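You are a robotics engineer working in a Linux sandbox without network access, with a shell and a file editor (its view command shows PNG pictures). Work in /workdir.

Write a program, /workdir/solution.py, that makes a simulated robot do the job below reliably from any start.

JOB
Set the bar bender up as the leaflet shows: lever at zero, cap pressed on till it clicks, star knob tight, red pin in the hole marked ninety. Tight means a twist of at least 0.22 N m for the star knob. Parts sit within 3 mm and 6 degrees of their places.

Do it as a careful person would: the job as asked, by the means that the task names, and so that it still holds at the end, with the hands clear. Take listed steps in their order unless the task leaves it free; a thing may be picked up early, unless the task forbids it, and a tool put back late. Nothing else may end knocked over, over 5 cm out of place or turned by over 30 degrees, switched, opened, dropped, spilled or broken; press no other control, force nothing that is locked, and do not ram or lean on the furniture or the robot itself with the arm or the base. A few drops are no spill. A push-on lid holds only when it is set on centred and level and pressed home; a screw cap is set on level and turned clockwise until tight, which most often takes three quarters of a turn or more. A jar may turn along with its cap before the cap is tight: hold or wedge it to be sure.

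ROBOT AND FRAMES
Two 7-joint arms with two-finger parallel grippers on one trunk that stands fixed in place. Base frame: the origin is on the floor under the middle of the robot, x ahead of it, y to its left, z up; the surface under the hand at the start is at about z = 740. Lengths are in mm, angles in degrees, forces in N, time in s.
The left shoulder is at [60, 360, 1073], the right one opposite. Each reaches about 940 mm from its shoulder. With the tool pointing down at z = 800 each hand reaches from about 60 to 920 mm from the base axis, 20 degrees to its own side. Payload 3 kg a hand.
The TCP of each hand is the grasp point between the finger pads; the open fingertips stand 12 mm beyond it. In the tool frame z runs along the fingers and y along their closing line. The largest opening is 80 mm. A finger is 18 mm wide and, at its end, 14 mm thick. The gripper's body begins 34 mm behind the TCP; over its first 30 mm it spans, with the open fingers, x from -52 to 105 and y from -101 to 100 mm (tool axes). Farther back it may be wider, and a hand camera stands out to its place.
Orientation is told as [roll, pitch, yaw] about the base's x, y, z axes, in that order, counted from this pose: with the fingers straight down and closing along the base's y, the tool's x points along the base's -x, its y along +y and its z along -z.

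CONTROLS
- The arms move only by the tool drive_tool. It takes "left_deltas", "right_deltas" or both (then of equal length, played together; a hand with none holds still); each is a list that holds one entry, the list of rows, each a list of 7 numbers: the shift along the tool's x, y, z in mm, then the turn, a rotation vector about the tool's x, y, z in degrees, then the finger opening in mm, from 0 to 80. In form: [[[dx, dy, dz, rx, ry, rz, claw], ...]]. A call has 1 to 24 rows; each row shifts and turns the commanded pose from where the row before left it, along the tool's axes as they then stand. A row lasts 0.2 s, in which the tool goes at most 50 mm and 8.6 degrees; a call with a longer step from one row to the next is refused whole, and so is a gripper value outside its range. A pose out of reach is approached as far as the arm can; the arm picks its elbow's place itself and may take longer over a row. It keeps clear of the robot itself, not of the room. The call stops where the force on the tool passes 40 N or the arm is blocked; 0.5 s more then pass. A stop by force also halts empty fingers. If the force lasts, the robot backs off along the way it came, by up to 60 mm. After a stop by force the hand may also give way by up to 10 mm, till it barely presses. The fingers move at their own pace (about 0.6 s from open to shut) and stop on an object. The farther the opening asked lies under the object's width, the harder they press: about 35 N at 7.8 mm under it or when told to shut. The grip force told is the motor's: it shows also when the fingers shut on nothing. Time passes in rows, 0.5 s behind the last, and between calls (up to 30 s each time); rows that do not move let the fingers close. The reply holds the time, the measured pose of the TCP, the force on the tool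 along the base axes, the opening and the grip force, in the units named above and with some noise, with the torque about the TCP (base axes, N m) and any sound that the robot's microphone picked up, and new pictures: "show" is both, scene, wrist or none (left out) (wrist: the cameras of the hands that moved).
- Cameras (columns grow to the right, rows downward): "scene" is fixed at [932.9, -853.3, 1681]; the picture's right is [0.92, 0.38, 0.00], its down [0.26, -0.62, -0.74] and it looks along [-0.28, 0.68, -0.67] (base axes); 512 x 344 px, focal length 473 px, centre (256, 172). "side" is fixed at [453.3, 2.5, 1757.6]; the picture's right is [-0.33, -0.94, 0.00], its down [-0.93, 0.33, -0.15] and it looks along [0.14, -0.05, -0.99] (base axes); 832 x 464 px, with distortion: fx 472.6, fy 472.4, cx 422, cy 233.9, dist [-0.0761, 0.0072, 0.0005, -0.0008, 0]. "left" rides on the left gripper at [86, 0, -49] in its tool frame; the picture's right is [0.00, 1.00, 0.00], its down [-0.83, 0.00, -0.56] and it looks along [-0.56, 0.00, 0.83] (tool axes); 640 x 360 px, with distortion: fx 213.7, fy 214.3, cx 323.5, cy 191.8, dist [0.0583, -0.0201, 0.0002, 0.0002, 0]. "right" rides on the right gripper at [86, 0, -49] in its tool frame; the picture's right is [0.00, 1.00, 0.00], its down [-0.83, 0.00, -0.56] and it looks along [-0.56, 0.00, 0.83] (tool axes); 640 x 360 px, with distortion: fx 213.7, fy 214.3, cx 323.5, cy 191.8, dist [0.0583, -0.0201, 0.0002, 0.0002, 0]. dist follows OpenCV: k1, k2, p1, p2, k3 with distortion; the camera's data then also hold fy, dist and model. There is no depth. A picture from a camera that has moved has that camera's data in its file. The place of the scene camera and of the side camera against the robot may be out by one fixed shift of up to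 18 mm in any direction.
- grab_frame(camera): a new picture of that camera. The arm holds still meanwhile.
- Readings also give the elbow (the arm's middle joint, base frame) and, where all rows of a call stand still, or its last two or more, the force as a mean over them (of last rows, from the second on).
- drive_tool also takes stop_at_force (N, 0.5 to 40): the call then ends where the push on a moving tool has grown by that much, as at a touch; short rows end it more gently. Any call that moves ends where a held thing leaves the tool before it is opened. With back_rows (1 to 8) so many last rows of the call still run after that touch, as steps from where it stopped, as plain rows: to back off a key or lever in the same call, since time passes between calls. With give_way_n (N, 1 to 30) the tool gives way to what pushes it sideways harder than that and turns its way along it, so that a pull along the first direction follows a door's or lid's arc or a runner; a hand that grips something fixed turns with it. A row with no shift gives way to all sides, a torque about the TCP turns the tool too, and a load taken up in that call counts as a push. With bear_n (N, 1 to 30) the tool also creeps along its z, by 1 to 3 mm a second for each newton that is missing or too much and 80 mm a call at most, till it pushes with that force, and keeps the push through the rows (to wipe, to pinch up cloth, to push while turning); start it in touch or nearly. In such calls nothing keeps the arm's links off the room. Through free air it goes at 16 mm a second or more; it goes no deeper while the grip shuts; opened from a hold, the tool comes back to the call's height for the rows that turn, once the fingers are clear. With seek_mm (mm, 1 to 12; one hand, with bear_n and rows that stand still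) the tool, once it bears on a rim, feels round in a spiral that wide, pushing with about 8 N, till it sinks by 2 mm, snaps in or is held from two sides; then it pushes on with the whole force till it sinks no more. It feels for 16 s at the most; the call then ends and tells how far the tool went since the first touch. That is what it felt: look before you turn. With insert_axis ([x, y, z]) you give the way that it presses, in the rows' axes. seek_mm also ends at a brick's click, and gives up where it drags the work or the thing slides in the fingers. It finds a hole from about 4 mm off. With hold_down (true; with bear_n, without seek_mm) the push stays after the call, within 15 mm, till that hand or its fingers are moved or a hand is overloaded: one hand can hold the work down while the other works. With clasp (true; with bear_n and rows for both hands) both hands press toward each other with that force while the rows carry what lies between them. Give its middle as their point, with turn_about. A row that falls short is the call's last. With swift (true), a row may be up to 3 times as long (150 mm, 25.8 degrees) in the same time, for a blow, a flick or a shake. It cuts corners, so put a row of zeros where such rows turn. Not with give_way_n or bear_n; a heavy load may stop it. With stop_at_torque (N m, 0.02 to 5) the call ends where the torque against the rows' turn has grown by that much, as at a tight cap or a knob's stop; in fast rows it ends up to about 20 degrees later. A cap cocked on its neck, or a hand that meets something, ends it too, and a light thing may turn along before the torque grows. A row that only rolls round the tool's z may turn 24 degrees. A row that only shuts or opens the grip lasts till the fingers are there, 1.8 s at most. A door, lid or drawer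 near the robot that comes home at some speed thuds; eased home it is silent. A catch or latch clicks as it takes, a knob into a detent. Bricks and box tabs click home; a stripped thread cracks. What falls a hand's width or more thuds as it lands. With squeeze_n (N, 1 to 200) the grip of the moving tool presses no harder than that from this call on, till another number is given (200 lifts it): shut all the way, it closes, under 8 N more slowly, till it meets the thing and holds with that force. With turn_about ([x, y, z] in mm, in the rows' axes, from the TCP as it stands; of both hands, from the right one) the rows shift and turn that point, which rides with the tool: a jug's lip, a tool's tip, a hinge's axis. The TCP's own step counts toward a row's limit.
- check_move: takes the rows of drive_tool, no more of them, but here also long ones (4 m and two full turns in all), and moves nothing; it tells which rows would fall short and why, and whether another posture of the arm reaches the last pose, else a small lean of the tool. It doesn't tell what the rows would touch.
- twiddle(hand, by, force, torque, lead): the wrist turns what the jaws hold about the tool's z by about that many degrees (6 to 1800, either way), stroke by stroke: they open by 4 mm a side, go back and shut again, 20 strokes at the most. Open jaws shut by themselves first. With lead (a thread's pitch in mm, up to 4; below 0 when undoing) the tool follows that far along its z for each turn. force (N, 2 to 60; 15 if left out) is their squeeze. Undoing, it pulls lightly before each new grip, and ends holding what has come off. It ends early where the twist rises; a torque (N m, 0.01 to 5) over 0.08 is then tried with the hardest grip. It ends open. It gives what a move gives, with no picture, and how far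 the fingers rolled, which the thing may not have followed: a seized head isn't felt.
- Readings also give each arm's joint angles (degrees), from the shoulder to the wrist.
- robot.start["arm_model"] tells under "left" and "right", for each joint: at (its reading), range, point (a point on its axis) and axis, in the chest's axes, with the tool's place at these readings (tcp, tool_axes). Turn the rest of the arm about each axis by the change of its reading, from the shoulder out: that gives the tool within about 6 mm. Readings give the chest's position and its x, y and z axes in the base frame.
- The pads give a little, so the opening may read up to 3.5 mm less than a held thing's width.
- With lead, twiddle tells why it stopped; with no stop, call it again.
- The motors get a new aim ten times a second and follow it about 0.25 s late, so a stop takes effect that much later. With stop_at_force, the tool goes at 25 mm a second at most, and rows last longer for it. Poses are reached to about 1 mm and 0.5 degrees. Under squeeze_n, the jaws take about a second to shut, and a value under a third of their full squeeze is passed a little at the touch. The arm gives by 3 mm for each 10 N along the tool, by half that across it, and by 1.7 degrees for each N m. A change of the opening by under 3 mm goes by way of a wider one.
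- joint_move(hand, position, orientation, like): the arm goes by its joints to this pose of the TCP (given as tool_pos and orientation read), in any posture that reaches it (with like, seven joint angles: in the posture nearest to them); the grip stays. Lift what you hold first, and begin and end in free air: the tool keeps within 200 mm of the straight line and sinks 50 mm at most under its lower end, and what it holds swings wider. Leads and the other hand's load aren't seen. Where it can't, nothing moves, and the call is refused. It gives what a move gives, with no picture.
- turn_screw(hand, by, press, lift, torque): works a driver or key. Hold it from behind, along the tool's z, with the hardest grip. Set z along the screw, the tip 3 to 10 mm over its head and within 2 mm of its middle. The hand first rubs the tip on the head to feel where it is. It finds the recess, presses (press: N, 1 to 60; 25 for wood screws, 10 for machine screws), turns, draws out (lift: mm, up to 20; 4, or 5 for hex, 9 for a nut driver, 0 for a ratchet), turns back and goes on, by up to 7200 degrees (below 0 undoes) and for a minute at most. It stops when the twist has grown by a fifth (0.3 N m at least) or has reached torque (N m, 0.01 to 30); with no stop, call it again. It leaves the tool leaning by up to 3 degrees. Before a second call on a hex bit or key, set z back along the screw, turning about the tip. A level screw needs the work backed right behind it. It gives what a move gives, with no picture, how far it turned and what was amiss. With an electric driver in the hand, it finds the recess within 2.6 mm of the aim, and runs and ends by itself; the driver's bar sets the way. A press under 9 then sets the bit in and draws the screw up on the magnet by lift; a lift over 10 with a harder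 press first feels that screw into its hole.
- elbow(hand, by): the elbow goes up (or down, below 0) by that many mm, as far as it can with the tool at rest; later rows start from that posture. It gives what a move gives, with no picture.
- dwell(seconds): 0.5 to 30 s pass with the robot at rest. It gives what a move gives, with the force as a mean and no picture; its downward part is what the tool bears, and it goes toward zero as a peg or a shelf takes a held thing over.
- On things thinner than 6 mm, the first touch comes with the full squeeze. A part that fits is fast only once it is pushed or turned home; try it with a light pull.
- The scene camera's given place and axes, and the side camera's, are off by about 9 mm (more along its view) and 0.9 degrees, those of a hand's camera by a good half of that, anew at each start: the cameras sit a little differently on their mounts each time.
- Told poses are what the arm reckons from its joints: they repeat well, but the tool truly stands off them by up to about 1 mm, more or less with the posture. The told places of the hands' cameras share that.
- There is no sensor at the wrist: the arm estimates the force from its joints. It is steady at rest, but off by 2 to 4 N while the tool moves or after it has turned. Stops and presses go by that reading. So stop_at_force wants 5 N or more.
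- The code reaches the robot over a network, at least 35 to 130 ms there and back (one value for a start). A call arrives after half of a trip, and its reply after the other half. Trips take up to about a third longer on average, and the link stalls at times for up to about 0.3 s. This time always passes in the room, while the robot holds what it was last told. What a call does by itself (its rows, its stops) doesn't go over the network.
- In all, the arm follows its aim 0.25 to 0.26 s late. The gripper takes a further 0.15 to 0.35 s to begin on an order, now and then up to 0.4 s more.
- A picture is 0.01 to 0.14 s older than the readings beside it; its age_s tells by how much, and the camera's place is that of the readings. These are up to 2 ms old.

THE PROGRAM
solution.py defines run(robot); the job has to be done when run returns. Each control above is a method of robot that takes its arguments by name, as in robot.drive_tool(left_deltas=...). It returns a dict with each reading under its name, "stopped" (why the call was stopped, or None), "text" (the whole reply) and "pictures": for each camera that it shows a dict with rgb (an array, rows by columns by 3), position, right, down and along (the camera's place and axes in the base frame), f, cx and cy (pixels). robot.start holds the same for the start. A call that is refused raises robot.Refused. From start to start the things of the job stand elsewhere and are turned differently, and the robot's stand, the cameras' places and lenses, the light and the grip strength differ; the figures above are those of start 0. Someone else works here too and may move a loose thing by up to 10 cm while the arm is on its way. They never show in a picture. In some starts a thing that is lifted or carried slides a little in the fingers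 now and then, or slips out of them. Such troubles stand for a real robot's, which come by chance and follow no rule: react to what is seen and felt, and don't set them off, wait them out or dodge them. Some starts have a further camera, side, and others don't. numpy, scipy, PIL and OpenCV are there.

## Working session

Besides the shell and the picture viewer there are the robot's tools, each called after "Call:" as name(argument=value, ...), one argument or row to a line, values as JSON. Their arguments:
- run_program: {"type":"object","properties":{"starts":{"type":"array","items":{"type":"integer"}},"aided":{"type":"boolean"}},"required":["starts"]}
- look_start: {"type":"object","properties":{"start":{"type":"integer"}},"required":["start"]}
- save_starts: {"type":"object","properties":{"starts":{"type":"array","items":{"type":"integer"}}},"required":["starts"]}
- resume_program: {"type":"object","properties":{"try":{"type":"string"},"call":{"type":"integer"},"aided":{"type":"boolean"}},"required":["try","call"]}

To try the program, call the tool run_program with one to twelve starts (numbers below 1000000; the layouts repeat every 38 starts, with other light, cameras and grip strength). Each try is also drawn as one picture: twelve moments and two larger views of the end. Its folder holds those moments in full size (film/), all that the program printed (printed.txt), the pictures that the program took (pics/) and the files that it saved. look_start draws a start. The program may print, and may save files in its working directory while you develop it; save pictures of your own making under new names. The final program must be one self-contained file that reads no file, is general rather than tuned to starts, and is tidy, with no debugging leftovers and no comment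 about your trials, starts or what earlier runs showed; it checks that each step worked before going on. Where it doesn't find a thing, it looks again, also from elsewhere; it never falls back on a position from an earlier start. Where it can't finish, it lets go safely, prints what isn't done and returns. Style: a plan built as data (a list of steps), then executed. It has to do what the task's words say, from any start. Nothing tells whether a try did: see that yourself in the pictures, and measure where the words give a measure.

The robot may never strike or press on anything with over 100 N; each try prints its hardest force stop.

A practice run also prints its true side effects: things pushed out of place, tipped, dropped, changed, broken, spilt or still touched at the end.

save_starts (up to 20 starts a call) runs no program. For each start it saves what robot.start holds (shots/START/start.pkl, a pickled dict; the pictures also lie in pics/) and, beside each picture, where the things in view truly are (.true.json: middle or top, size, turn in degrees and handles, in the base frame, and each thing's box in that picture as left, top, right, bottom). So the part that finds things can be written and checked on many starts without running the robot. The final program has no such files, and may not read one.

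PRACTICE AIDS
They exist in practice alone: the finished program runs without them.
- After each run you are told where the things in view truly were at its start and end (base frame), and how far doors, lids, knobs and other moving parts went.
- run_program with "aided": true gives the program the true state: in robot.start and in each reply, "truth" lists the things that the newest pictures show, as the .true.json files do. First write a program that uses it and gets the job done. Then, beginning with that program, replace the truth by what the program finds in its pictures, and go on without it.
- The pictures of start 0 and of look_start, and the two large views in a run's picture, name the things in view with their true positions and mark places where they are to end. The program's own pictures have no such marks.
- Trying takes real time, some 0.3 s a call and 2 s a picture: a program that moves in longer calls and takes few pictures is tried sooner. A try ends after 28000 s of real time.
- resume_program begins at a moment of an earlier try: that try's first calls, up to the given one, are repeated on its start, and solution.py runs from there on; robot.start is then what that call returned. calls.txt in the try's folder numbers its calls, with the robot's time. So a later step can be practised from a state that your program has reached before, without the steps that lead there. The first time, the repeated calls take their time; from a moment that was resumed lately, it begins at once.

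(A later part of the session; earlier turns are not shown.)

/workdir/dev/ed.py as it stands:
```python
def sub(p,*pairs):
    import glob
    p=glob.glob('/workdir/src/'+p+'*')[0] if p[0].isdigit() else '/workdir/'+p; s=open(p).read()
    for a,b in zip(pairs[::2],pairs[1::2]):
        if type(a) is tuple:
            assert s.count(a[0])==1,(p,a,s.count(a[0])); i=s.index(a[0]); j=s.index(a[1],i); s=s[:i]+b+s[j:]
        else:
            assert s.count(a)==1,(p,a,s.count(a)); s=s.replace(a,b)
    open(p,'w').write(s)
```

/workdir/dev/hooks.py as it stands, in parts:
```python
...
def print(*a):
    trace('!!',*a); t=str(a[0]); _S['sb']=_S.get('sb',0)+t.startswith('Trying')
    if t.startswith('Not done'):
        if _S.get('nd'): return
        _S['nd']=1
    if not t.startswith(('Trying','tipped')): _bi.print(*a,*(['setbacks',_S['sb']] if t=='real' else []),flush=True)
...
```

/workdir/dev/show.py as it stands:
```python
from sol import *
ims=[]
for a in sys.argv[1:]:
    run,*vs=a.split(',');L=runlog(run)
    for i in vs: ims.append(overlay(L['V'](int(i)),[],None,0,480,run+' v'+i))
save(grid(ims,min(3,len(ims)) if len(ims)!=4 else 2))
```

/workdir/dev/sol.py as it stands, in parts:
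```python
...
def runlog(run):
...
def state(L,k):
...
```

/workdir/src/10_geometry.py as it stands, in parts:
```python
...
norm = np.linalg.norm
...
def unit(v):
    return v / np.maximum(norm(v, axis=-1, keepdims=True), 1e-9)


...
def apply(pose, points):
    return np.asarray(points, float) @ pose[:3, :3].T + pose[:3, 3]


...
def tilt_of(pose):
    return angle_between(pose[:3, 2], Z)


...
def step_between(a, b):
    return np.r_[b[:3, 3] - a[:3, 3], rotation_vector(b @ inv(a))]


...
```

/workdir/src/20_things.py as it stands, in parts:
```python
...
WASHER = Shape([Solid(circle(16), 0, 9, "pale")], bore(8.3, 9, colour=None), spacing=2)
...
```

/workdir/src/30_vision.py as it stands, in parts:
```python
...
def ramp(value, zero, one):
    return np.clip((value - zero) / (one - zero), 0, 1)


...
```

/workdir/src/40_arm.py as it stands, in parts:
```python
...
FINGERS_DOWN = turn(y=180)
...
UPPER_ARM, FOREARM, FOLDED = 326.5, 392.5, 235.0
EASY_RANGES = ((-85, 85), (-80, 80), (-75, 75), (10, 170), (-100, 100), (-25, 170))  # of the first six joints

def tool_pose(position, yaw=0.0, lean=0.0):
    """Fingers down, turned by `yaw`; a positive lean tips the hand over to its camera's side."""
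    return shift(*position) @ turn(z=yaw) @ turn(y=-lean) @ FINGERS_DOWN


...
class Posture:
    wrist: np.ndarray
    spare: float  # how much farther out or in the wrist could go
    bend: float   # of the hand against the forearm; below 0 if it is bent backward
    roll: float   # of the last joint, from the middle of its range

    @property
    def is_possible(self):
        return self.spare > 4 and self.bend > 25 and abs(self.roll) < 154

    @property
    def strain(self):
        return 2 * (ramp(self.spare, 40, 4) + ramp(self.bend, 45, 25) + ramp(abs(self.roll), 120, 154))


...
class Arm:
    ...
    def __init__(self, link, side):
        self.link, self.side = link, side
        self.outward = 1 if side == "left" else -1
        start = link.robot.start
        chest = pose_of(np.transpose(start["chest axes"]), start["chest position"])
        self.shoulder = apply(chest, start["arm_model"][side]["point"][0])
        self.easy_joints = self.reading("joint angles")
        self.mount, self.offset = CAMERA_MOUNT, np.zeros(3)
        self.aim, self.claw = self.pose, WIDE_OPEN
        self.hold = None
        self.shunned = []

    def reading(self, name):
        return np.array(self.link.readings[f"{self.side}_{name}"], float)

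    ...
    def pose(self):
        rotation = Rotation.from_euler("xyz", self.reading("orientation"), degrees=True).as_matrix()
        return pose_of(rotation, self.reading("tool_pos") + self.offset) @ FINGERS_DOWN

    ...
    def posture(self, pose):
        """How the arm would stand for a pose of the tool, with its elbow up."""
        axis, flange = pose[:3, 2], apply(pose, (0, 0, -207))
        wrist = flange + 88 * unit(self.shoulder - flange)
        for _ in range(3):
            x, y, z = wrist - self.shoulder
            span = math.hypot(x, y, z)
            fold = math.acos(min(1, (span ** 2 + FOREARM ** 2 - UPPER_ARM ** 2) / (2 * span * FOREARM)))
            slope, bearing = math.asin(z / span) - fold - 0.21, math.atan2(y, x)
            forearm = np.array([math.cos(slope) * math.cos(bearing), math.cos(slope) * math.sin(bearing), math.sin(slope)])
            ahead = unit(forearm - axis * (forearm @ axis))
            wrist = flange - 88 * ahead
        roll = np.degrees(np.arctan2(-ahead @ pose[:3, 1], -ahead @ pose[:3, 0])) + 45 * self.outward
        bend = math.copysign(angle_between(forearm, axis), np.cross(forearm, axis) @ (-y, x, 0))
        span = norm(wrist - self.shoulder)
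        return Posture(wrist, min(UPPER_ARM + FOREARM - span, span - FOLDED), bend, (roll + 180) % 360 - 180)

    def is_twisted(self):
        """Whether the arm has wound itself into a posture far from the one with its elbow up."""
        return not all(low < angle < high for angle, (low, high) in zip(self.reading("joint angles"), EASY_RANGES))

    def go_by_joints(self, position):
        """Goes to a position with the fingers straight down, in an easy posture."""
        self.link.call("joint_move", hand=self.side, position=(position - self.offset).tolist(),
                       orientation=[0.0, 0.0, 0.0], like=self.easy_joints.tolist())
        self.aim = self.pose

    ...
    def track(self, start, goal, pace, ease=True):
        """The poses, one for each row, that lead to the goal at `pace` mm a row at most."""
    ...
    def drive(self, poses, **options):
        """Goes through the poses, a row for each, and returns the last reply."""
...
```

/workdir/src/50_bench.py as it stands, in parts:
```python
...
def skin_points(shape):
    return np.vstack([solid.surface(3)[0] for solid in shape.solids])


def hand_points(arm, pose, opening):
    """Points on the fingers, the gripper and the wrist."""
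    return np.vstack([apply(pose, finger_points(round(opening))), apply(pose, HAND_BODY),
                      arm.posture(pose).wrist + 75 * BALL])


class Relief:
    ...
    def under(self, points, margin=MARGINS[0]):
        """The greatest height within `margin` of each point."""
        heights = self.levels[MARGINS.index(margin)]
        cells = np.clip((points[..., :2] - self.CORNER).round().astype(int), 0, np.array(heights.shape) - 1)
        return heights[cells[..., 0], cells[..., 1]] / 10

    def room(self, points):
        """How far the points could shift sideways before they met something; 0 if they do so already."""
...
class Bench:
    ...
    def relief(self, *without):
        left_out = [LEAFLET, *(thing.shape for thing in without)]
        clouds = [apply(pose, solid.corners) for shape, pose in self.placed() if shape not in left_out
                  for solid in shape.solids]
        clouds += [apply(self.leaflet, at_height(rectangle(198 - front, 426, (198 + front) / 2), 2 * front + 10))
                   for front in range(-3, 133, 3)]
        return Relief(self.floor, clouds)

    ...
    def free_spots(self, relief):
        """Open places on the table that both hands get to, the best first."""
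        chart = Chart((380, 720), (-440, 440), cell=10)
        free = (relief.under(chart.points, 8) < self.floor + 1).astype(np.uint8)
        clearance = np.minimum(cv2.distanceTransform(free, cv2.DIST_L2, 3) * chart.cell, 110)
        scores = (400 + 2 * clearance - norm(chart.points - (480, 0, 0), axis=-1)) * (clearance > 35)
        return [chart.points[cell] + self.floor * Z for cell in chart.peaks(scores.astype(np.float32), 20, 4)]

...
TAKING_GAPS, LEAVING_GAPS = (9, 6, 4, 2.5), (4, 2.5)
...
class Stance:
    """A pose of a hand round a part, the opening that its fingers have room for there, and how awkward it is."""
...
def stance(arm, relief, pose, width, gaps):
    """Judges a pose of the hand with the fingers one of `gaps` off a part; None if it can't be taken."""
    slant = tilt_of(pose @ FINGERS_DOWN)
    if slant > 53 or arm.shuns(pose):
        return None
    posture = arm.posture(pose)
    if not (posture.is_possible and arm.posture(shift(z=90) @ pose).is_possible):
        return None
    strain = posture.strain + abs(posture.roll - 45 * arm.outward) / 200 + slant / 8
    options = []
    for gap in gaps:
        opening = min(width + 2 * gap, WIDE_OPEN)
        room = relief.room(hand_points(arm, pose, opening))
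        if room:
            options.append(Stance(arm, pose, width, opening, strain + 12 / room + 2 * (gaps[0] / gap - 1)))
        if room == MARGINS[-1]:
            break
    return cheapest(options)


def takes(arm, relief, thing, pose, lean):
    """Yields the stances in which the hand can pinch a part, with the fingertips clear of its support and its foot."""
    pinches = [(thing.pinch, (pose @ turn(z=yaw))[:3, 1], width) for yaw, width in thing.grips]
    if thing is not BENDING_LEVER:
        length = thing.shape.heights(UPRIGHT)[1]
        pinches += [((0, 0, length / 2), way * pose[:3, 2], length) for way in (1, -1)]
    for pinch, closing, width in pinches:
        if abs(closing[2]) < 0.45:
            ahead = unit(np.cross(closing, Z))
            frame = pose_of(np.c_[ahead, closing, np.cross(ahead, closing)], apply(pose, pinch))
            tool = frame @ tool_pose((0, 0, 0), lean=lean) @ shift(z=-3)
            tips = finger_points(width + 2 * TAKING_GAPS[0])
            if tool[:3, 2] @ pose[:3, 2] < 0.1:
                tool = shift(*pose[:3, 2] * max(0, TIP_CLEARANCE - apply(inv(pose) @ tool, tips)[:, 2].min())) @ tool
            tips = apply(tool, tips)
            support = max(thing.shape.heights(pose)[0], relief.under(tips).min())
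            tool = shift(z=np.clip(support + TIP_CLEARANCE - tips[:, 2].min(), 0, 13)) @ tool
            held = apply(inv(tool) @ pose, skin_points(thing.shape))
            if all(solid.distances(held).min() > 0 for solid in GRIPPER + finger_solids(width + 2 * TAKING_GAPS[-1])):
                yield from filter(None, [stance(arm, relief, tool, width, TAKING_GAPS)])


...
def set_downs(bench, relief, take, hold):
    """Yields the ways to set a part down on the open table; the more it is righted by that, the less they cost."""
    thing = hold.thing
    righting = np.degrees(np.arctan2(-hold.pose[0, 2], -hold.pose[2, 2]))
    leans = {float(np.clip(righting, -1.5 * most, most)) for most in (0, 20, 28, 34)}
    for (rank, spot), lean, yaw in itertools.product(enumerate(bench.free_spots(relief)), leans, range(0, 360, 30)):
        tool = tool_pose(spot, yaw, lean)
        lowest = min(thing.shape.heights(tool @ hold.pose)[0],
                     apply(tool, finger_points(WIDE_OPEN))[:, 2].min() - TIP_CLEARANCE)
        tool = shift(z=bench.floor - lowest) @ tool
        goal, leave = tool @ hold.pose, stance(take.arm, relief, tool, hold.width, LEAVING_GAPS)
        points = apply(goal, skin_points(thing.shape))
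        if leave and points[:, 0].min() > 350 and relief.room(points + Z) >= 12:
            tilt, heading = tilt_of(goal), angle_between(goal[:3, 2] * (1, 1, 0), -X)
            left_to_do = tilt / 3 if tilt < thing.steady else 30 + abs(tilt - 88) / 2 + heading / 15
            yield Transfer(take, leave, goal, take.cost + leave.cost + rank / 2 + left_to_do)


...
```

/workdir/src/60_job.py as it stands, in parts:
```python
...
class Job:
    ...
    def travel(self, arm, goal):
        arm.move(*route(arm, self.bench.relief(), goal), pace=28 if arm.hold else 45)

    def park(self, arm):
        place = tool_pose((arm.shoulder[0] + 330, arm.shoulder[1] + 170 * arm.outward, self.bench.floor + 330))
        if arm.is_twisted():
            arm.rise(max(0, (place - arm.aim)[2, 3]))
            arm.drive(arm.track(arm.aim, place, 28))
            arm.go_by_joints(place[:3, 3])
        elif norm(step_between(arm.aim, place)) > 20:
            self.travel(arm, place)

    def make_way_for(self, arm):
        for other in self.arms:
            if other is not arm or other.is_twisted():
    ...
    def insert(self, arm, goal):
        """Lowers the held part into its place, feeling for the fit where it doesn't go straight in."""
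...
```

```bash
cd /workdir && grep -B12 -A6 "fell short by 32" runs/024_start7/trace.txt | cut -c1-330; echo; grep -A24 "tipped retaining cap 180" runs/024_start10/trace.txt | cut -c1-200; grep -c joint_move runs/024_*/calls.txt
```

```text
682s c283 v64 line [-0.06 -1.10 -0.31 0.08 0.45 -0.38]
685s c284 v64   * drive_tool {'stop_at_force': 8} row 13 (right hand): touch {} [-2.7, 2.5, -4.1] [-0.17, -0.14, 0.16] 48.30
685s c284 v64 down [-0.36 0.20 4.09 -0.22 0.19 0.21] [-2.70 2.50 -4.10]
687s c285 v64 again [-0.36 0.50 1.19 0.03 -0.10 0.23] [-4.10 -1.60 2.70]
692s c288 v65 on seat forming roll 0.54 0.28 [0.17 -0.36 0 0 0 0] E[0.6 -0.4 -0.0 tilt 0/180]
692s c288 v65 == step 17 put the washer on the post
692s c288 v65 plan left 3.46 <733.9 312.2 754.8 yaw -40.0 lean 0 v> 50 <755.4 29.9 806.8 yaw -39.8 lean 0 v>
705s c296 v66 follow nylon washer 0.83 0.83 [0.10 0.54 0 0 0 0] E[0.0 -0.3 0.5]
705s c296 v66 follow star knob 0.87 0.87 [0.05 0.20 0 0 0 -1.44] E[0.4 -0.3 -0.0]
710s c299 v67 follow nylon washer 0.82 0.85 [0.53 -0.10 0 0 0 0] E[0.6 -0.4 0.5]
715s c301 v67 grip 30.80 43.8 [0.28 0.22 10.02]
719s c302 v67   * drive_tool {}  {'left hand out of reach, approached as far as the arm can': 'row 17 (row 17: joint 1 at its end (1 is at the shoulder); short by 5.0 mm and 0.0 degrees)'} [0.8, -0.6, -2.1] [0.11, 0.06, 0.06] 30.80
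719s c302 v67 !! Trying to put the washer on the post: the left hand fell short by 32 mm.
722s c303 v67   * drive_tool {}  {'left hand out of reach, approached as far as the arm can': 'row 12 (row 12: joint 1 at its end (1 is at the shoulder); short by 9.0 mm and 0.0 degrees)'} [1.0, -1.3, -1.9] [0.18, -0.05, -0.16] 30.80
732s c306 v67 !! Trying to put the washer on the post: there is no room to put the nylon washer down.
732s c306 v67 !! Trying to put the washer on the post: there is no room to put the nylon washer down.
732s c306 v67 !! Trying to put the washer on the post: there is no room to put the nylon washer down.
732s c306 v67 !! Trying to put the washer on the post: there is no room to put the nylon washer down.
732s c306 v67 !! Trying to put the washer on the post: there is no room to put the nylon washer down.

553s c210 v51 !! tipped retaining cap 180
553s c210 v51 == step 13 put the cap on the stud
565s c214 v53 find retaining cap 0.86 <454.8 -156.1 755.1 yaw 0.0 lean 0 v> True E[-0.2 -0.1 0.7 tilt 180/180]
565s c214 v53 plan right 47.01 <456.1 -157.2 758.1 yaw 140.0 lean 34 v> 40 <450.0 130.0 757.7 yaw -0.0 lean -51 v>
582s c221 v54 follow retaining cap 0.90 0.90 [-0.19 0.30 0 0 0 0] E[-0.4 0.2 0.7 tilt 180/180]
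586s c224 v55 follow retaining cap 0.86 0.82 [-0.01 0.01 0 0 0 0] E[-0.4 0.2 0.7 tilt 180/180]
590s c226 v55 grip 20.90 22.9 [5.30 -0.32 11.43]
600s c229 v56 hold 0.73 [0.44 0.15 -1.11 -0.32 0.05 0.21] 20.90 E[0.2 0.2 1.4 tilt 95/95] plate [0 0 0]
624s c239 v58 find retaining cap 0.85 <448.6 132.9 751.1 yaw -0.0 tilt 90> True E[0.2 -0.0 0.1 tilt 90/90]
624s c239 v58 plan right 14.87 <430.8 133.4 763.3 yaw 179.3 lean -50 v> 40 <659.6 -77.3 810.1 yaw 120.1 lean 39 v>
640s c247 v59 follow retaining cap 0.88 0.88 [-0.54 0.36 0 0 0 1.26] E[-0.4 0.2 0.1 tilt 90/90]
644s c250 v60 follow retaining cap 0.89 0.93 [-0.09 -0.43 0 0 0 -0.31] E[-0.4 -0.2 0.1 tilt 90/90]
649s c252 v60 grip 0.00 18.5 [-3.53 -0.90 14.64]
649s c252 v60 !! Trying to put the cap on the stud: the fingers did not close on the retaining cap.
691s c264 v62 find retaining cap 0.80 <560.5 113.4 751.1 yaw -159.0 tilt 90> True E[0.9 0.0 0.1 tilt 89/90]
702s c268 v64 find retaining cap 0.90 <560.1 113.4 751.1 yaw -158.8 tilt 90> True E[0.5 0.1 0.1 tilt 89/90]
702s c268 v64 plan right 36.84 <518.8 92.7 755.1 yaw 116.7 lean 0 v> 32.80 <450.0 130.0 755.1 yaw 90.0 lean 0 v>
718s c275 v65 follow retaining cap 0.84 0.84 [-0.39 -0.36 0 0 0 0.81] E[0.2 -0.3 0.1 tilt 89/90]
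722s c278 v66 follow retaining cap 0.77 0.70 [-0.03 0.16 0 0 0 0.37] E[0.2 -0.2 0.1 tilt 89/90]
727s c280 v66 grip 0.00 18.0 [0.09 -36.96 4.64]
727s c280 v66 !! Trying to put the cap on the stud: the fingers did not close on the retaining cap.
745s c286 v68 find retaining cap 0.88 <559.5 114.6 751.1 yaw -151.6 tilt 90> True E[-0.2 0.3 0.1 tilt 89/90]
745s c286 v68 plan right 37.98 <517.7 94.9 757.5 yaw 116.6 lean -20 v> 32.80 <450.0 130.0 757.4 yaw 90.0 lean 0 v>
761s c293 v69 follow retaining cap 0.89 0.89 [-0.06 -0.03 0 0 0 0.50] E[-0.2 0.2 0.1 tilt 89/90]
765s c296 v70 follow retaining cap 0.84 0.81 [0.05 -0.12 0 0 0 0.77] E[-0.1 0.0 0.1 tilt 89/90]
runs/024_start10/calls.txt:3
runs/024_start13/calls.txt:3
runs/024_start5/calls.txt:7
runs/024_start6/calls.txt:6
runs/024_start7/calls.txt:1
runs/024_start9/calls.txt:8
```

```bash
cd /workdir/dev && cat > /tmp/q.py <<'E'
import sys;sys.path.insert(0,'/workdir/dev')
from sol import *
L=runlog('24.7')
for n,c in enumerate(L['calls'],1):
    if n>225 and ('left_deltas' in c[1] or c[1].get('hand')=='left') and c[0]!='check_move' and (c[0]!='drive_tool' or len(c[1]['left_deltas'][0])>6): print(n,c[0],np.round(c[2]['left_joint angles']),c[2]['left_tool_pos'],c[2]['left_orientation'])
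j=state(L,18);a=j.arms[0];b=j.bench;print(a.hold.pose,b.free_spots(b.relief()),len(a.shunned))
print(len(list(set_downs(b,b.relief(),Stance(a,a.pose,30.8,30.8,0),a.hold))))
for run in ('24.5','24.9','24.6'):
  L=runlog(run)
  for n,c in enumerate(L['calls'],1):
    if c[0]=='joint_move':
        s=c[1]['hand'];print(run,n,s,*(np.round(L['calls'][n-k][2].get(s+'_joint angles',0)) for k in (4,2,1)),c[2]['clock']-L['calls'][n-2][2]['clock'])
E
python3 /tmp/q.py
```

```text
249 drive_tool [-11.  48.   3.  86.  48.  37. -96.] [811.8, 428.3, 839.7] [0.0, -34.0, -50.1]
254 drive_tool [ -12.   58.    5.   81.   49.   33. -100.] [812.0, 428.4, 759.8] [0.0, -34.0, -50.1]
256 drive_tool [ 52.  42. -23.  94.   2.  80. -22.] [550.3, 88.9, 840.6] [0.8, 35.7, -51.4]
257 drive_tool [ 54.  59. -17.  73.   3. 100. -15.] [493.4, 14.8, 788.5] [0.1, 51.1, -52.2]
258 drive_tool [ 53.  61. -16.  72.   4.  98. -15.] [493.5, 14.4, 768.9] [0.1, 51.1, -52.2]
260 drive_tool [ 55.  56. -18.  75.   3. 101. -16.] [493.0, 15.0, 818.7] [0.1, 51.2, -52.2]
261 drive_tool [ 53.   9. -17. 135.   4.  37. -37.] [474.4, 61.0, 907.9] [0.1, -0.1, -69.8]
263 drive_tool [ 66.  10. -24. 133.   7.  37.  47.] [447.0, 12.9, 907.8] [-0.1, -0.1, 9.9]
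265 drive_tool [ 28. -48. -49. 147. -36.  73.   3.] [389.3, 530.3, 1068.8] [-0.2, 0.1, 0.1]
295 drive_tool [ 144.  -53. -131.   95.  -47.   55.  -10.] [733.3, 312.1, 838.9] [-0.1, -0.1, -39.9]
298 drive_tool [ 145.  -61. -134.   92.  -54.   51.   -7.] [732.9, 313.3, 768.2] [0.0, -0.1, -39.8]
300 drive_tool [ 145.  -64. -132.   90.  -58.   53.   -6.] [734.0, 312.3, 754.1] [0.1, 0.2, -40.2]
302 drive_tool [164. -92. -92.  66. -91.  88.  10.] [752.1, 61.9, 838.0] [0.4, 0.2, -40.1]
303 drive_tool [164. -85. -91.  66. -85.  92.   9.] [752.8, 64.5, 908.2] [-0.1, 0.3, -40.2]
304 drive_tool [ 70. -81. -64. 142. -63.  98.  30.] [442.2, 458.0, 1045.2] [0.1, -0.2, -6.0]
306 joint_move [-12. -33. -14. 150.  -9.  62. -20.] [389.4, 530.5, 1069.7] [0.3, 0.0, -0.1]
[[-0.76  0.65  0.    0.26]
 [ 0.65  0.76  0.   -0.01]
 [-0.    0.   -1.   14.52]
 [ 0.    0.    0.    1.  ]] [array([480.,   0., 740.])] 1
0
24.5 212 left [100. -11. -52. 126. -10.  61.  63.] [ 47. -70. -58. 145. -52.  90.  18.] [  3. -36. -28. 149. -18.  64. -12.] 2.0
24.5 283 left [104.  28. -68. 110. -28.  62. -75.] [ 114.   39. -144.  149.   24.   67.  -47.] [  3. -35. -28. 149. -17.  64. -13.] 4.699999999999932
24.5 443 right [ 93.  17. -54. 133.  22.  38. -48.] [ 36. -55. -53. 146. -42.  79.   9.] [-10. -32. -16. 149. -10.  63. -19.] 2.1000000000001364
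24.5 930 right [-51.  40. 101. 121. -42.  73.  -2.] [-132.   70.  122.  144.  -53.   91.   18.] [-10. -32. -16. 149. -10.  63. -19.] 5.5
24.5 1255 right [-36.  44.  76. 128. -56.  55.   4.] [-132.   70.  122.  144.  -52.   91.   18.] [-10. -33. -16. 149. -10.  62. -19.] 5.199999999999818
24.5 1580 right [-36.  44.  75. 128. -56.  55.   4.] [-133.   70.  122.  145.  -53.   90.   18.] [-10. -32. -16. 149.  -9.  63. -19.] 5.599999999999909
24.5 1905 right [-36.  44.  75. 128. -55.  54.   4.] [-132.   70.  122.  144.  -53.   91.   18.] [-10. -32. -16. 149. -10.  62. -19.] 5.800000000000182
24.9 132 left [ 105.   43. -137.  148.   30.   69.  -52.] [ 105.   43. -137.  148.   30.   69.  -52.] [-23. -32.  -4. 150.  -2.  62. -25.] 5.0
24.9 238 left [ 93.  21. -57. 102.  19.  67.  40.] [ 45. -66. -57. 145. -50.  87.  16.] [-23. -31.  -4. 150.  -2.  62. -26.] 2.7000000000000455
24.9 452 right [163. -72. -90.  76. -25. 118.  76.] [ 56. -82. -58. 143. -59. 102.  24.] [  3. -35. -28. 149. -17.  64. -12.] 2.2999999999999545
24.9 468 left [-39. -15.  84. 123. -11.  56.  50.] [-24. -31.  -3. 150.  -2.  61. -26.] [-24. -31.  -3. 150.  -2.  62. -26.] 0.8999999999998636
24.9 490 left [-40.  46.  80. 130. -57.  57.   6.] [-131.   72.  122.  144.  -54.   92.   19.] [-23. -31.  -4. 150.  -2.  62. -26.] 5.100000000000136
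24.9 624 right [ 141.   32. -102.  136.  -28.   38.  -87.] [ 109.   41. -140.  148.   27.   68.  -50.] [  3. -35. -28. 149. -18.  64. -13.] 4.900000000000091
24.9 677 right [105.  32. -67. 130.  42.  45. -61.] [ 113.   39. -144.  148.   24.   67.  -48.] [  3. -35. -28. 149. -17.  64. -13.] 4.599999999999909
24.9 1113 right [-51.  40. 101. 121. -41.  73.  -3.] [-132.   70.  122.  144.  -53.   91.   18.] [  3. -35. -27. 149. -17.  64. -13.] 6.099999999999909
24.6 208 left [-52. -25.  76. 157.  42.  38.  -3.] [-54. -34.  24. 149.  15.  64. -40.] [-10. -32. -16. 149.  -9.  62. -19.] 2.0
24.6 253 right [-66.  36.  89. 147. -53.  46.  -5.] [-137.   64.  123.  145.  -49.   85.   14.] [  8. -37. -32. 149. -21.  66. -10.] 6.0
24.6 291 left [-146.   53.  129.  146.  -40.   77.    8.] [-146.   53.  128.  146.  -40.   77.    8.] [-10. -32. -16. 149. -10.  62. -19.] 5.5
24.6 406 left [-53. -31.  75. 158.  48.  42. -11.] [-59. -36.  29. 149.  19.  65. -42.] [-10. -33. -16. 150. -10.  62. -19.] 2.1000000000001364
24.6 461 left [ -49.  -30.  101.  119.  -31.   40. -103.] [-43. -32.  14. 150.   9.  62. -35.] [-10. -32. -16. 149.  -9.  62. -19.] 1.7000000000000455
24.6 513 left [-147.   53.  129.  147.  -40.   76.    7.] [-147.   52.  128.  147.  -40.   76.    7.] [-10. -32. -16. 149. -10.  62. -19.] 5.099999999999909
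```

```bash
cd /workdir/dev && cat > /tmp/q.py <<'E'
import sys;sys.path.insert(0,'/workdir/dev')
from sol import *
L=runlog('24.7')
j=state(L,18);a=j.arms[0];b=j.bench;rel=b.relief();h=a.hold
t=tool_pose((480,0,755),0,0);print(a.posture(t),stance(a,rel,t,30.8,LEAVING_GAPS),rel.room(hand_points(a,t,38)),rel.room(apply(t@h.pose,skin_points(WASHER))+Z),b.floor,rel.under(np.array([480.,0,0])),h.pose, np.linalg.det(h.pose),tilt_of(t@h.pose))
E
python3 /tmp/q.py
```

```text
Posture(wrist=array([413.2 ,  57.28, 962.  ]), spare=np.float64(240.8439790528696), bend=21.885325096452647, roll=np.float64(85.61369980180501)) None 20 20 739.9983282016783 740.0 [[-0.76  0.65  0.    0.26]
 [ 0.65  0.76  0.   -0.01]
 [-0.    0.   -1.   14.52]
 [ 0.    0.    0.    1.  ]] 0.9999999999999996 0.2236067693836927
```

```bash
cd /workdir/dev && python3 - <<'E'
from ed import sub
sub('40',
'''    bend: float   # of the hand against the forearm; below 0 if it is bent backward
''','''    bend: float   # how much the hand could straighten before the wrist would have to flip over
''',
'self.bend > 25 and','self.bend > -5 and',
'ramp(self.bend, 45, 25)','ramp(self.bend, 10, -5)',
('''        axis, flange = pose''','''    def is_twisted'''),
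'''        axis, flange = pose[:3, 2], apply(pose, (0, 0, -207))
        wrist = flange + 88 * unit(self.shoulder - flange)
        for _ in range(3):
            x, y, z = wrist - self.shoulder
            span, outward = math.hypot(x, y, z), np.array([x, y, 0]) / math.hypot(x, y)
            fold = math.acos(min(1, (span ** 2 + FOREARM ** 2 - UPPER_ARM ** 2) / (2 * span * FOREARM)))
            slope = math.asin(z / span) - fold - 0.21
            dip = math.atan2(axis[2], axis @ outward)
            forearm = math.cos(max(slope, dip + 0.5)) * outward + math.sin(max(slope, dip + 0.5)) * Z
            ahead = unit(forearm - axis * (forearm @ axis))
            wrist = flange - 88 * ahead
        roll = np.degrees(np.arctan2(-ahead @ pose[:3, 1], -ahead @ pose[:3, 0])) + 45 * self.outward
        sideways = math.asin(abs(axis[0] * outward[1] - axis[1] * outward[0]))
        span = norm(wrist - self.shoulder)
        return Posture(wrist, min(UPPER_ARM + FOREARM - span, span - FOLDED),
                       math.degrees(slope - dip - 0.6 * sideways), (roll + 180) % 360 - 180)

''',
'''        self.easy_joints = self.reading("joint angles")
''','',
'like=self.easy_joints.tolist()','like=EASY_JOINTS',
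'EASY_RANGES =','EASY_JOINTS = [-27, -31, 0, 150, 0, 61, -27]\nEASY_RANGES =')
sub('60',
'''            arm.drive(arm.track(arm.aim, place, 28))
            arm.go_by_joints(place[:3, 3])
        elif norm(step_between(arm.aim, place)) > 20:
            self.travel(arm, place)
''','''            arm.drive(arm.track(arm.aim, place, 28))
        elif norm(step_between(arm.aim, place)) > 20:
            self.travel(arm, place)
        else:
            return
        arm.go_by_joints(place[:3, 3])
''')
sub('50','if tool[:3, 2] @ pose[:3, 2] < 0.1:','if tool[:3, 2] @ pose[:3, 2] < 0.1 and pinch is thing.pinch:',
'(1, 1, 0), -X)','(1, 1, 0), X)',
'/ 200 + slant / 8','/ 200 + slant / 8 + 40 * abs(pose[2, 1])')
E
cat > p1.py <<'E'
from sol import *
rows=[]
for run in ('22.7','22.11','22.16','22.10','23.10','23.13','24.5','24.6','24.9','24.13'):
    L=runlog(run);j=state(L,3)
    for c in L['calls']:
        if c[0]!='drive_tool': continue
        for a in j.arms:
            if a.side+'_deltas' in c[1]:
                j.link.readings=c[2];p=a.posture(a.pose);q=a.reading('joint angles');rows.append([*q,p.bend,(p.roll-(q[6]+45)*a.outward+180)%360-180,tilt_of(a.pose@FINGERS_DOWN),a.is_twisted()])
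R=np.array(rows)
for t0,t1 in((0,3),(3,28),(28,60)):
  for lo,hi in((-90,-15),(-15,-5),(-5,5),(5,15),(15,30),(30,200)):
    S=R[(R[:,7]>lo)&(R[:,7]<=hi)&(R[:,9]>=t0)&(R[:,9]<t1)]
    if len(S): print((t0,t1),(lo,hi),len(S),'twisted %.2f'%S[:,-1].mean(),'roll err',np.percentile(abs(S[:,8]),(50,95,100)).round(),'J5',abs(S[:,4]).max(),'J6',S[:,5].min())
E
python3 p1.py
```

```text
(0, 3) (-5, 5) 4 twisted 0.00 roll err [15. 16. 16.] J5 20.8 J6 1.4
(0, 3) (5, 15) 8 twisted 0.00 roll err [17. 20. 20.] J5 26.6 J6 10.3
(0, 3) (15, 30) 338 twisted 0.59 roll err [31. 51. 52.] J5 84.4 J6 16.5
(0, 3) (30, 200) 3658 twisted 0.14 roll err [12. 37. 52.] J5 84.8 J6 30.1
(3, 28) (-5, 5) 29 twisted 0.00 roll err [21. 31. 31.] J5 79.8 J6 -1.5
(3, 28) (5, 15) 48 twisted 0.04 roll err [13. 20. 34.] J5 73.1 J6 8.0
(3, 28) (15, 30) 58 twisted 0.00 roll err [15. 31. 31.] J5 53.4 J6 17.2
(3, 28) (30, 200) 2403 twisted 0.02 roll err [35. 46. 48.] J5 64.8 J6 31.6
(28, 60) (-90, -15) 183 twisted 0.62 roll err [ 36.  99. 118.] J5 141.9 J6 -33.2
(28, 60) (-15, -5) 121 twisted 0.19 roll err [19. 43. 66.] J5 115.1 J6 -12.7
(28, 60) (-5, 5) 86 twisted 0.17 roll err [ 8. 36. 66.] J5 99.7 J6 -0.7
(28, 60) (5, 15) 132 twisted 0.14 roll err [19. 56. 66.] J5 95.5 J6 11.2
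(28, 60) (15, 30) 192 twisted 0.04 roll err [12. 44. 59.] J5 74.6 J6 36.6
(28, 60) (30, 200) 435 twisted 0.03 roll err [13. 37. 44.] J5 80.8 J6 47.1
```

```bash
cd /workdir && grep -n "40 N\|passed\|force on the tool" runs/024_start6/trace.txt | cut -c1-300 | head; grep -A26 "tipped counter roller" runs/024_start9/trace.txt | grep -v "follow\|\* drive" | cut -c1-190; echo;  grep -A24 "tipped forming roll" runs/024_start9/trace.txt | grep -v "follow" | cut -c1-190
```

```text
490:3535s c1529 v341   * drive_tool {'squeeze_n': 200} row 1 (right hand): the force on the tool passed its limit at 40 N (the readings are from after the stop) {} [-1.5, 0.9, 1.7] [0.03, 0.06, -0.19] 29.60
360s c117 v33 !! tipped counter roller 90
360s c117 v33 == step 10 put the counter roller on the lever's stud
370s c121 v35 find counter roller 0.66 <679.1 255.3 757.5 yaw 78.9 tilt 90> True E[-0.5 0.4 0.5 tilt 90/90]
370s c121 v35 plan right 18.78 <677.2 237.1 763.7 yaw -97.1 lean -50 v> 54 <708.7 -22.1 783.8 yaw 120.1 lean 39 v>
386s c129 v36 !! Trying to put the counter roller on the lever's stud: the counter roller or a thing beside it lies differently now.
386s c129 v36 plan right 18.64 <677.2 237.3 763.7 yaw -96.3 lean -50 v> 54 <707.4 -22.8 783.8 yaw 120.1 lean 39 v>
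397s c138 v37 !! Trying to put the counter roller on the lever's stud: the counter roller or a thing beside it lies differently now.
397s c138 v37 plan right 19.34 <676.9 237.2 759.3 yaw -96.6 lean -51 v> 54 <705.9 -18.7 783.8 yaw 120.1 lean 39 v>
410s c149 v39 grip 34.80 39.2 [0.10 -0.24 3.11]
413s c150 v39 !! Trying to put the counter roller on the lever's stud: stopped in row 8 (right hand): the held thing left the tool; the commanded pose is now the measured one.
430s c156 v41 find counter roller 0.73 <660.5 225.3 757.5 yaw -92.5 tilt 90> True E[-0.4 -0.7 -0.5 tilt 90/90]
430s c156 v41 plan left 17.26 <662.5 242.3 763.6 yaw -94.9 lean 20 v> 54 <480.0 0.0 763.1 yaw -30.0 lean -51 v>

730s c301 v69 !! tipped forming roll 90
730s c301 v69 == step 16 put the forming roll on the post
740s c305 v71 find forming roll 0.59 <652.1 343.2 764.1 yaw -57.4 tilt 90> True E[-0.4 -0.1 0.1 tilt 90/90]
740s c305 v71 plan left 14.37 <641.3 359.3 765.9 yaw 124.9 lean -50 v> 68 <705.2 31.7 784.8 yaw -100.0 lean 39 v>
766s c317 v73 grip 49.80 39.6 [0.39 -0.03 2.91]
773s c319 v73   * drive_tool {} row 1 (left hand): the held thing left the tool {} [-4.9, -1.1, 2.5] [-0.01, -0.26, 0.52] 0.00
773s c319 v73 !! Trying to put the forming roll on the post: stopped in row 1 (left hand): the held thing left the tool; the commanded pose is now the measured one.
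785s c323 v75 find forming roll 0.84 <622.6 272.0 739.5 yaw 0.0> True E[-0.4 -0.0 -0.5]
802s c327 v77 find forming roll 0.71 <623.1 272.1 739.5 yaw -0.0> True E[0.1 0.1 -0.5]
802s c327 v77 plan left 4.85 <623.6 272.1 759.4 yaw -10.0 lean -10 v> 68 <704.9 29.3 785.4 yaw -80.0 lean -10 v>
822s c338 v79 grip 49.00 40.4 [-0.30 0.18 2.90]
827s c340 v80 hold 0.77 [0.44 0.03 -0.41 0.05 0.78 0.01] 49.00 E[0.3 -0.1 -0.4] plate [0.20 0.36 0.23]
831s c343 v80 line [0.38 0.44 0.17 0.09 -0.03 -0.08]
836s c344 v80 down [0.68 -0.46 0.57 0.27 0.10 -0.06] [-2.90 1.10 2.00]
841s c347 v81 on seat forming roll 0.52 0.35 [0.04 -0.02 0 0 0 0] E[-0.1 -0.2 -0.5]
841s c347 v81 == step 17 put the washer on the post
841s c347 v81 plan left 6.34 <550.1 381.4 755.7 yaw -0.0 lean -10 v> 50 <705.3 29.5 807.7 yaw -40.0 lean -10 v>
856s c358 v83 grip 30.80 40.1 [-0.90 -0.02 11.43]
```

```bash
cd /workdir && for s in 6 10; do grep -A34 "tipped bending lever" runs/024_start$s/trace.txt | sed '/askew/,$d' | grep -v "\* drive\| line \| down " | cut -c1-190; echo; done
```

```text
168s c53 v19 !! tipped bending lever 90

168s c54 v19 !! tipped bending lever 90
```

```bash
cd /workdir && for s in 6 10 9; do grep -A24 "tipped bending lever" runs/024_start$s/trace.txt | sed '/step 7/,$d' | grep -v "\* drive\| line \| down \|== step\|follow" | cut -c1-170; echo; done; sed -n 484,494p runs/024_start6/trace.txt | cut -c1-170; grep -h -B1 "\* drive.*held thing left" runs/024_start{6,9,13}/trace.txt | grep -v "^--" | cut -c1-70 | paste - -
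```

```text
168s c53 v19 !! tipped bending lever 90
178s c57 v21 find bending lever 0.79 <571.2 368.3 739.6 yaw -41.4> True E[0.2 0.9 0.1 yaw -0.4]
218s c61 v23 find bending lever 0.76 <571.1 368.1 739.6 yaw -41.3> True E[0.1 0.8 0.1 yaw -0.3]
218s c61 v23 plan left 7.18 <606.4 337.8 775.5 yaw 48.7 lean -10 v> 28 <647.2 34.8 791.5 yaw -10.6 lean -10 v>
252s c67 v24 find retaining cap 0.00 <594.4 446.1 739.6 yaw -0.0> False E[-0.6 -6.9 -0.0]
263s c72 v25 grip 10.00 27.1 [0.72 0.13 3.19]
269s c74 v26 hold 0.85 [-0.01 1.27 -0.74 -0.66 -0.13 -0.01] 10.00 E[0.6 0.3 -0.6 yaw 0.6 tilt 0/1] plate [-0.33 0.19 0.02]
282s c81 v27 on seat bending lever 0.83 0.65 [0.06 -0.05 0 0 0 0.21] E[0.1 -0.2 0.1 yaw 0.6]

168s c54 v19 !! tipped bending lever 90
180s c58 v21 find bending lever 0.78 <447.7 114.8 740.3 yaw 64.6> True E[0.3 -0.0 0.8 yaw -0.4]
220s c62 v23 find bending lever 0.77 <448.0 114.8 740.3 yaw 64.8> True E[0.3 0.2 0.8 yaw -0.2]
220s c62 v23 plan right 6.00 <467.8 156.9 776.3 yaw 154.8 lean 0 v> 28 <647.7 -65.6 792.3 yaw -8.8 lean -0 v>
262s c70 v24 find bending lever 0.82 <391.9 64.0 740.3 yaw 74.1> False E[-0.8 -0.6 0.8 yaw 0.1]
262s c70 v24 !! Trying to put the lever on the post: the bending lever or a thing beside it lies differently now.
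262s c70 v24 plan right 6.95 <404.7 108.8 776.3 yaw 164.1 lean 0 v> 28 <647.7 -65.6 792.3 yaw -8.8 lean -0 v>
277s c81 v26 grip 10.10 23.1 [-0.38 -0.04 2.94]
287s c84 v27 hold 0.71 [2.56 0.89 -0.42 -0.73 -0.49 -3.49] 10.10 E[-0.1 0.6 0.3 yaw 0.8 tilt 0/1] plate [-0.03 0.39 -0.13]
299s c91 v28 on seat bending lever 0.84 0.66 [0.11 0.56 0 0 0 0.02] E[-0.3 0.7 0.8 yaw 0.2]

170s c54 v19 !! tipped bending lever 90
180s c58 v21 find bending lever 0.77 <458.0 141.8 739.5 yaw -51.8> True E[-0.2 -0.9 -0.0 yaw 0.2]
220s c62 v23 find bending lever 0.81 <457.5 142.0 739.5 yaw -51.7> True E[-0.5 -0.6 -0.0 yaw 0.3]
220s c62 v23 plan right 4.76 <486.3 105.5 775.5 yaw 38.3 lean 0 v> 28 <695.2 -15.7 791.5 yaw -12.0 lean 0 v>
271s c74 v25 grip 9.90 40.1 [-0.21 -0.50 3.47]
276s c76 v26 hold 0.79 [-0.73 1.11 0.34 -0.24 -0.23 0.18] 9.90 E[0.5 -0.1 -1.5 yaw -0.1] plate [0.18 0.21 -0.25]
290s c83 v27 on seat bending lever 0.84 0.64 [0.06 -0.47 0 0 0 -0.89] E[0.1 -0.5 -0.0 yaw 0.1]

3507s c1513 v338 find angle pin 0.83 <790.3 -80.6 750.4 yaw -166.3 tilt 90> True E[0.9 0.6 -0.6 tilt 89/91]
3507s c1513 v338 plan right 38.11 <747.3 -89.7 754.4 yaw 11.9 lean 0 v> 34 <710.0 -100.0 754.4 yaw -0.0 lean 0 v>
3515s c1519 v339 follow angle pin 0.88 0.88 [0.01 0.01 0 0 0 0.06] E[1.0 0.6 -0.6 tilt 89/91]
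3520s c1522 v340 follow angle pin 0.83 0.80 [0.43 0.18 0 0 0 0.26] E[1.4 0.6 -0.6 tilt 89/91]
3525s c1524 v340 grip 20.70 26.8 [-0.63 -0.33 4.24]
3529s c1526 v341 hold 0.58 [2.13 0.02 -1.17 0 0.14 0.14] 20.70 E[-1.2 0.1 0.3 tilt 89/90] plate [-0.08 0.50 -0.10]
3535s c1529 v341   * drive_tool {'squeeze_n': 200} row 1 (right hand): the force on the tool passed its limit at 40 N (the readings are from after the stop) {} [-1.5, 0.9
3547s c1534 v343 find angle pin 0.79 <756.1 -101.6 750.4 yaw 179.7 tilt 90> True E[0.1 0.7 -0.6 tilt 89/91]
3547s c1534 v343 plan right 34.61 <712.1 -101.1 754.4 yaw -0.6 lean 0 v> 40 <710.0 -100.0 754.4 yaw -0.0 lean 0 v>
3555s c1540 v344 follow angle pin 0.87 0.87 [0.15 0.43 0 0 0 0.26] E[0.3 1.0 -0.6 tilt 90/91]
3559s c1543 v345 follow angle pin 0.81 0.86 [0.85 0.18 0 0 0 0.39] E[1.1 1.0 -0.6 tilt 89/91]
338s c110 v33 grip 35.50 26.9 [0.89 0.43 3.23]	341s c111 v33   * drive_tool {} row 10 (right hand): the held thing le
1045s c417 v90 grip 38.50 27.1 [-7.23 0.51 9.53]	1055s c419 v90   * drive_tool {} row 15 (left hand): the held thing le
1490s c524 v105 grip 48.10 27.4 [-0.46 0.06 3.86]	1500s c526 v105   * drive_tool {} row 20 (right hand): the held thing 
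2117s c823 v173 grip 20.40 26.8 [-0.51 0.28 3.84]	2119s c824 v173   * drive_tool {} row 8 (right hand): the held thing l
3063s c1301 v287 grip 20.40 27.0 [-0.37 0.19 3.94]	3066s c1302 v287   * drive_tool {} row 9 (right hand): the held thing 
3494s c1508 v336 grip 20.40 27.0 [-0.05 -0.54 3.64]	3496s c1509 v336   * drive_tool {} row 9 (right hand): the held thing 
410s c149 v39 grip 34.80 39.2 [0.10 -0.24 3.11]	413s c150 v39   * drive_tool {} row 8 (right hand): the held thing lef
502s c189 v48 grip 35.50 40.4 [-0.00 0.05 3.02]	504s c190 v48   * drive_tool {} row 8 (right hand): the held thing lef
766s c317 v73 grip 49.80 39.6 [0.39 -0.03 2.91]	773s c319 v73   * drive_tool {} row 1 (left hand): the held thing left
891s c379 v87 grip 38.20 39.7 [-0.72 0.52 3.27]	894s c380 v87   * drive_tool {} row 9 (left hand): the held thing left
2531s c1013 v212 grip 20.50 40.0 [1.06 -0.39 6.61]	2533s c1014 v212   * drive_tool {} row 9 (right hand): the held thing 
3273s c1357 v286 grip 20.50 40.1 [2.15 0.26 6.63]	3276s c1358 v286   * drive_tool {} row 9 (right hand): the held thing 
245s c89 v27 grip 35.30 26.2 [-0.47 0.34 3.76]	251s c90 v27   * drive_tool {} row 24 (left hand): the held thing left
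584s c241 v59 grip 21.00 26.1 [0.32 0.18 7.31]	587s c242 v59   * drive_tool {} row 11 (right hand): the held thing le
1074s c440 v100 grip 38.40 26.4 [0.23 -0.11 3.24]	1079s c441 v100   * drive_tool {} row 18 (left hand): the held thing l
1242s c483 v111 grip 38.10 26.1 [2.74 -1.58 8.14]	1244s c484 v111   * drive_tool {} row 8 (left hand): the held thing le
1325s c504 v117 grip 38.60 26.1 [-0.31 -0.01 3.07]	1327s c505 v117   * drive_tool {} row 8 (right hand): the held thing l
1810s c657 v143 grip 20.70 25.6 [-2.02 0.27 6.39]	1814s c658 v143   * drive_tool {} row 16 (right hand): the held thing 
1855s c677 v149 grip 20.20 26.2 [3.15 -1.28 12.38]	1858s c678 v149   * drive_tool {} row 10 (right hand): the held thing 
2041s c762 v168 grip 20.70 25.9 [1.70 -0.25 6.98]	2043s c763 v168   * drive_tool {} row 9 (right hand): the held thing l
2836s c1129 v248 hold 0.66 [0.89 -0.06 -1.51 -0.12 0.17 -0.31] 20.70 E	2838s c1131 v248   * drive_tool {'stop_at_force': 8} row 2 (right hand
2884s c1152 v253 hold 0.67 [0.82 -0.18 -1.40 -0.14 0.11 -0.39] 20.70 E	2887s c1154 v253   * drive_tool {'stop_at_force': 8} row 3 (right hand
```

```bash
cd /workdir/dev && cat > /tmp/q.py <<'E'
import sys;sys.path.insert(0,'/workdir/dev')
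from sol import *
for run,ns in (('24.6',range(1526,1532)),('24.13',range(1129,1134))):
  L=runlog(run)
  for n in ns:
    c=L['calls'][n-1];r=c[2];print(n,r['clock'],len(c[1]['right_deltas'][0]),c[1]['right_deltas'][0][-1][-1],r['right_tool_pos'],r['right_ft_force'],r['right_gripper_width'],r['right_gripper_force'],r.get('heard'),np.round(r['right_joint angles']))
E
python3 /tmp/q.py; python3 show.py 24.6,340,341,342,343
```

```text
1526 3529.0 2 0.0 [708.4, -100.1, 813.9] [0.6, -1.3, -0.8] 20.7 27.4 None [  3.  48.  22.  89. -23.  47.  35.]
1527 3530.5 2 0.0 [711.2, -100.1, 773.9] [1.0, -1.5, -0.3] 20.7 26.8 None [  5.  53.  21.  87. -24.  44.  35.]
1528 3533.6 13 0.0 [711.3, -99.9, 754.1] [-1.7, -0.1, 3.8] 20.7 27.2 None [  5.  55.  20.  86. -24.  43.  35.]
1529 3534.7 2 30.0 [709.9, -99.5, 751.7] [-1.5, 0.9, 1.7] 29.6 0.5 None [  5.  55.  20.  87. -24.  42.  35.]
1530 3536.7 7 30.0 [709.5, -99.4, 801.6] [-0.5, 0.2, -1.4] 30.0 0.0 None [  4.  49.  21.  89. -23.  45.  35.]
1531 3540.9 17 80.0 [706.6, -140.7, 892.6] [0.0, 1.9, 0.5] 79.9 0.0 None [-11.  42.  36.  94. -29.  54. -34.]
1129 2836.3 2 0.0 [479.6, -0.2, 816.9] [1.9, 0.1, 0.3] 20.7 25.8 None [  -9.   45.   49.  112.  -26.   56. -126.]
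1130 2837.6 2 0.0 [477.3, 0.1, 776.4] [-0.7, -1.1, 0.4] 0.0 20.7 None [  -7.   50.   46.  111.  -29.   53. -126.]
1131 2838.5 12 0.0 [477.4, 0.0, 776.7] [0.6, 1.3, 0.1] 0.0 20.0 None [  -7.   50.   46.  111.  -29.   52. -125.]
1132 2840.1 2 30.0 [477.4, -0.1, 776.7] [0.9, 1.0, 0.3] 30.0 0.1 None [  -7.   50.   46.  111.  -29.   52. -125.]
1133 2842.1 7 30.0 [478.0, -0.4, 826.2] [0.8, 2.0, -1.3] 30.0 0.1 None [ -10.   44.   50.  113.  -25.   56. -126.]
```

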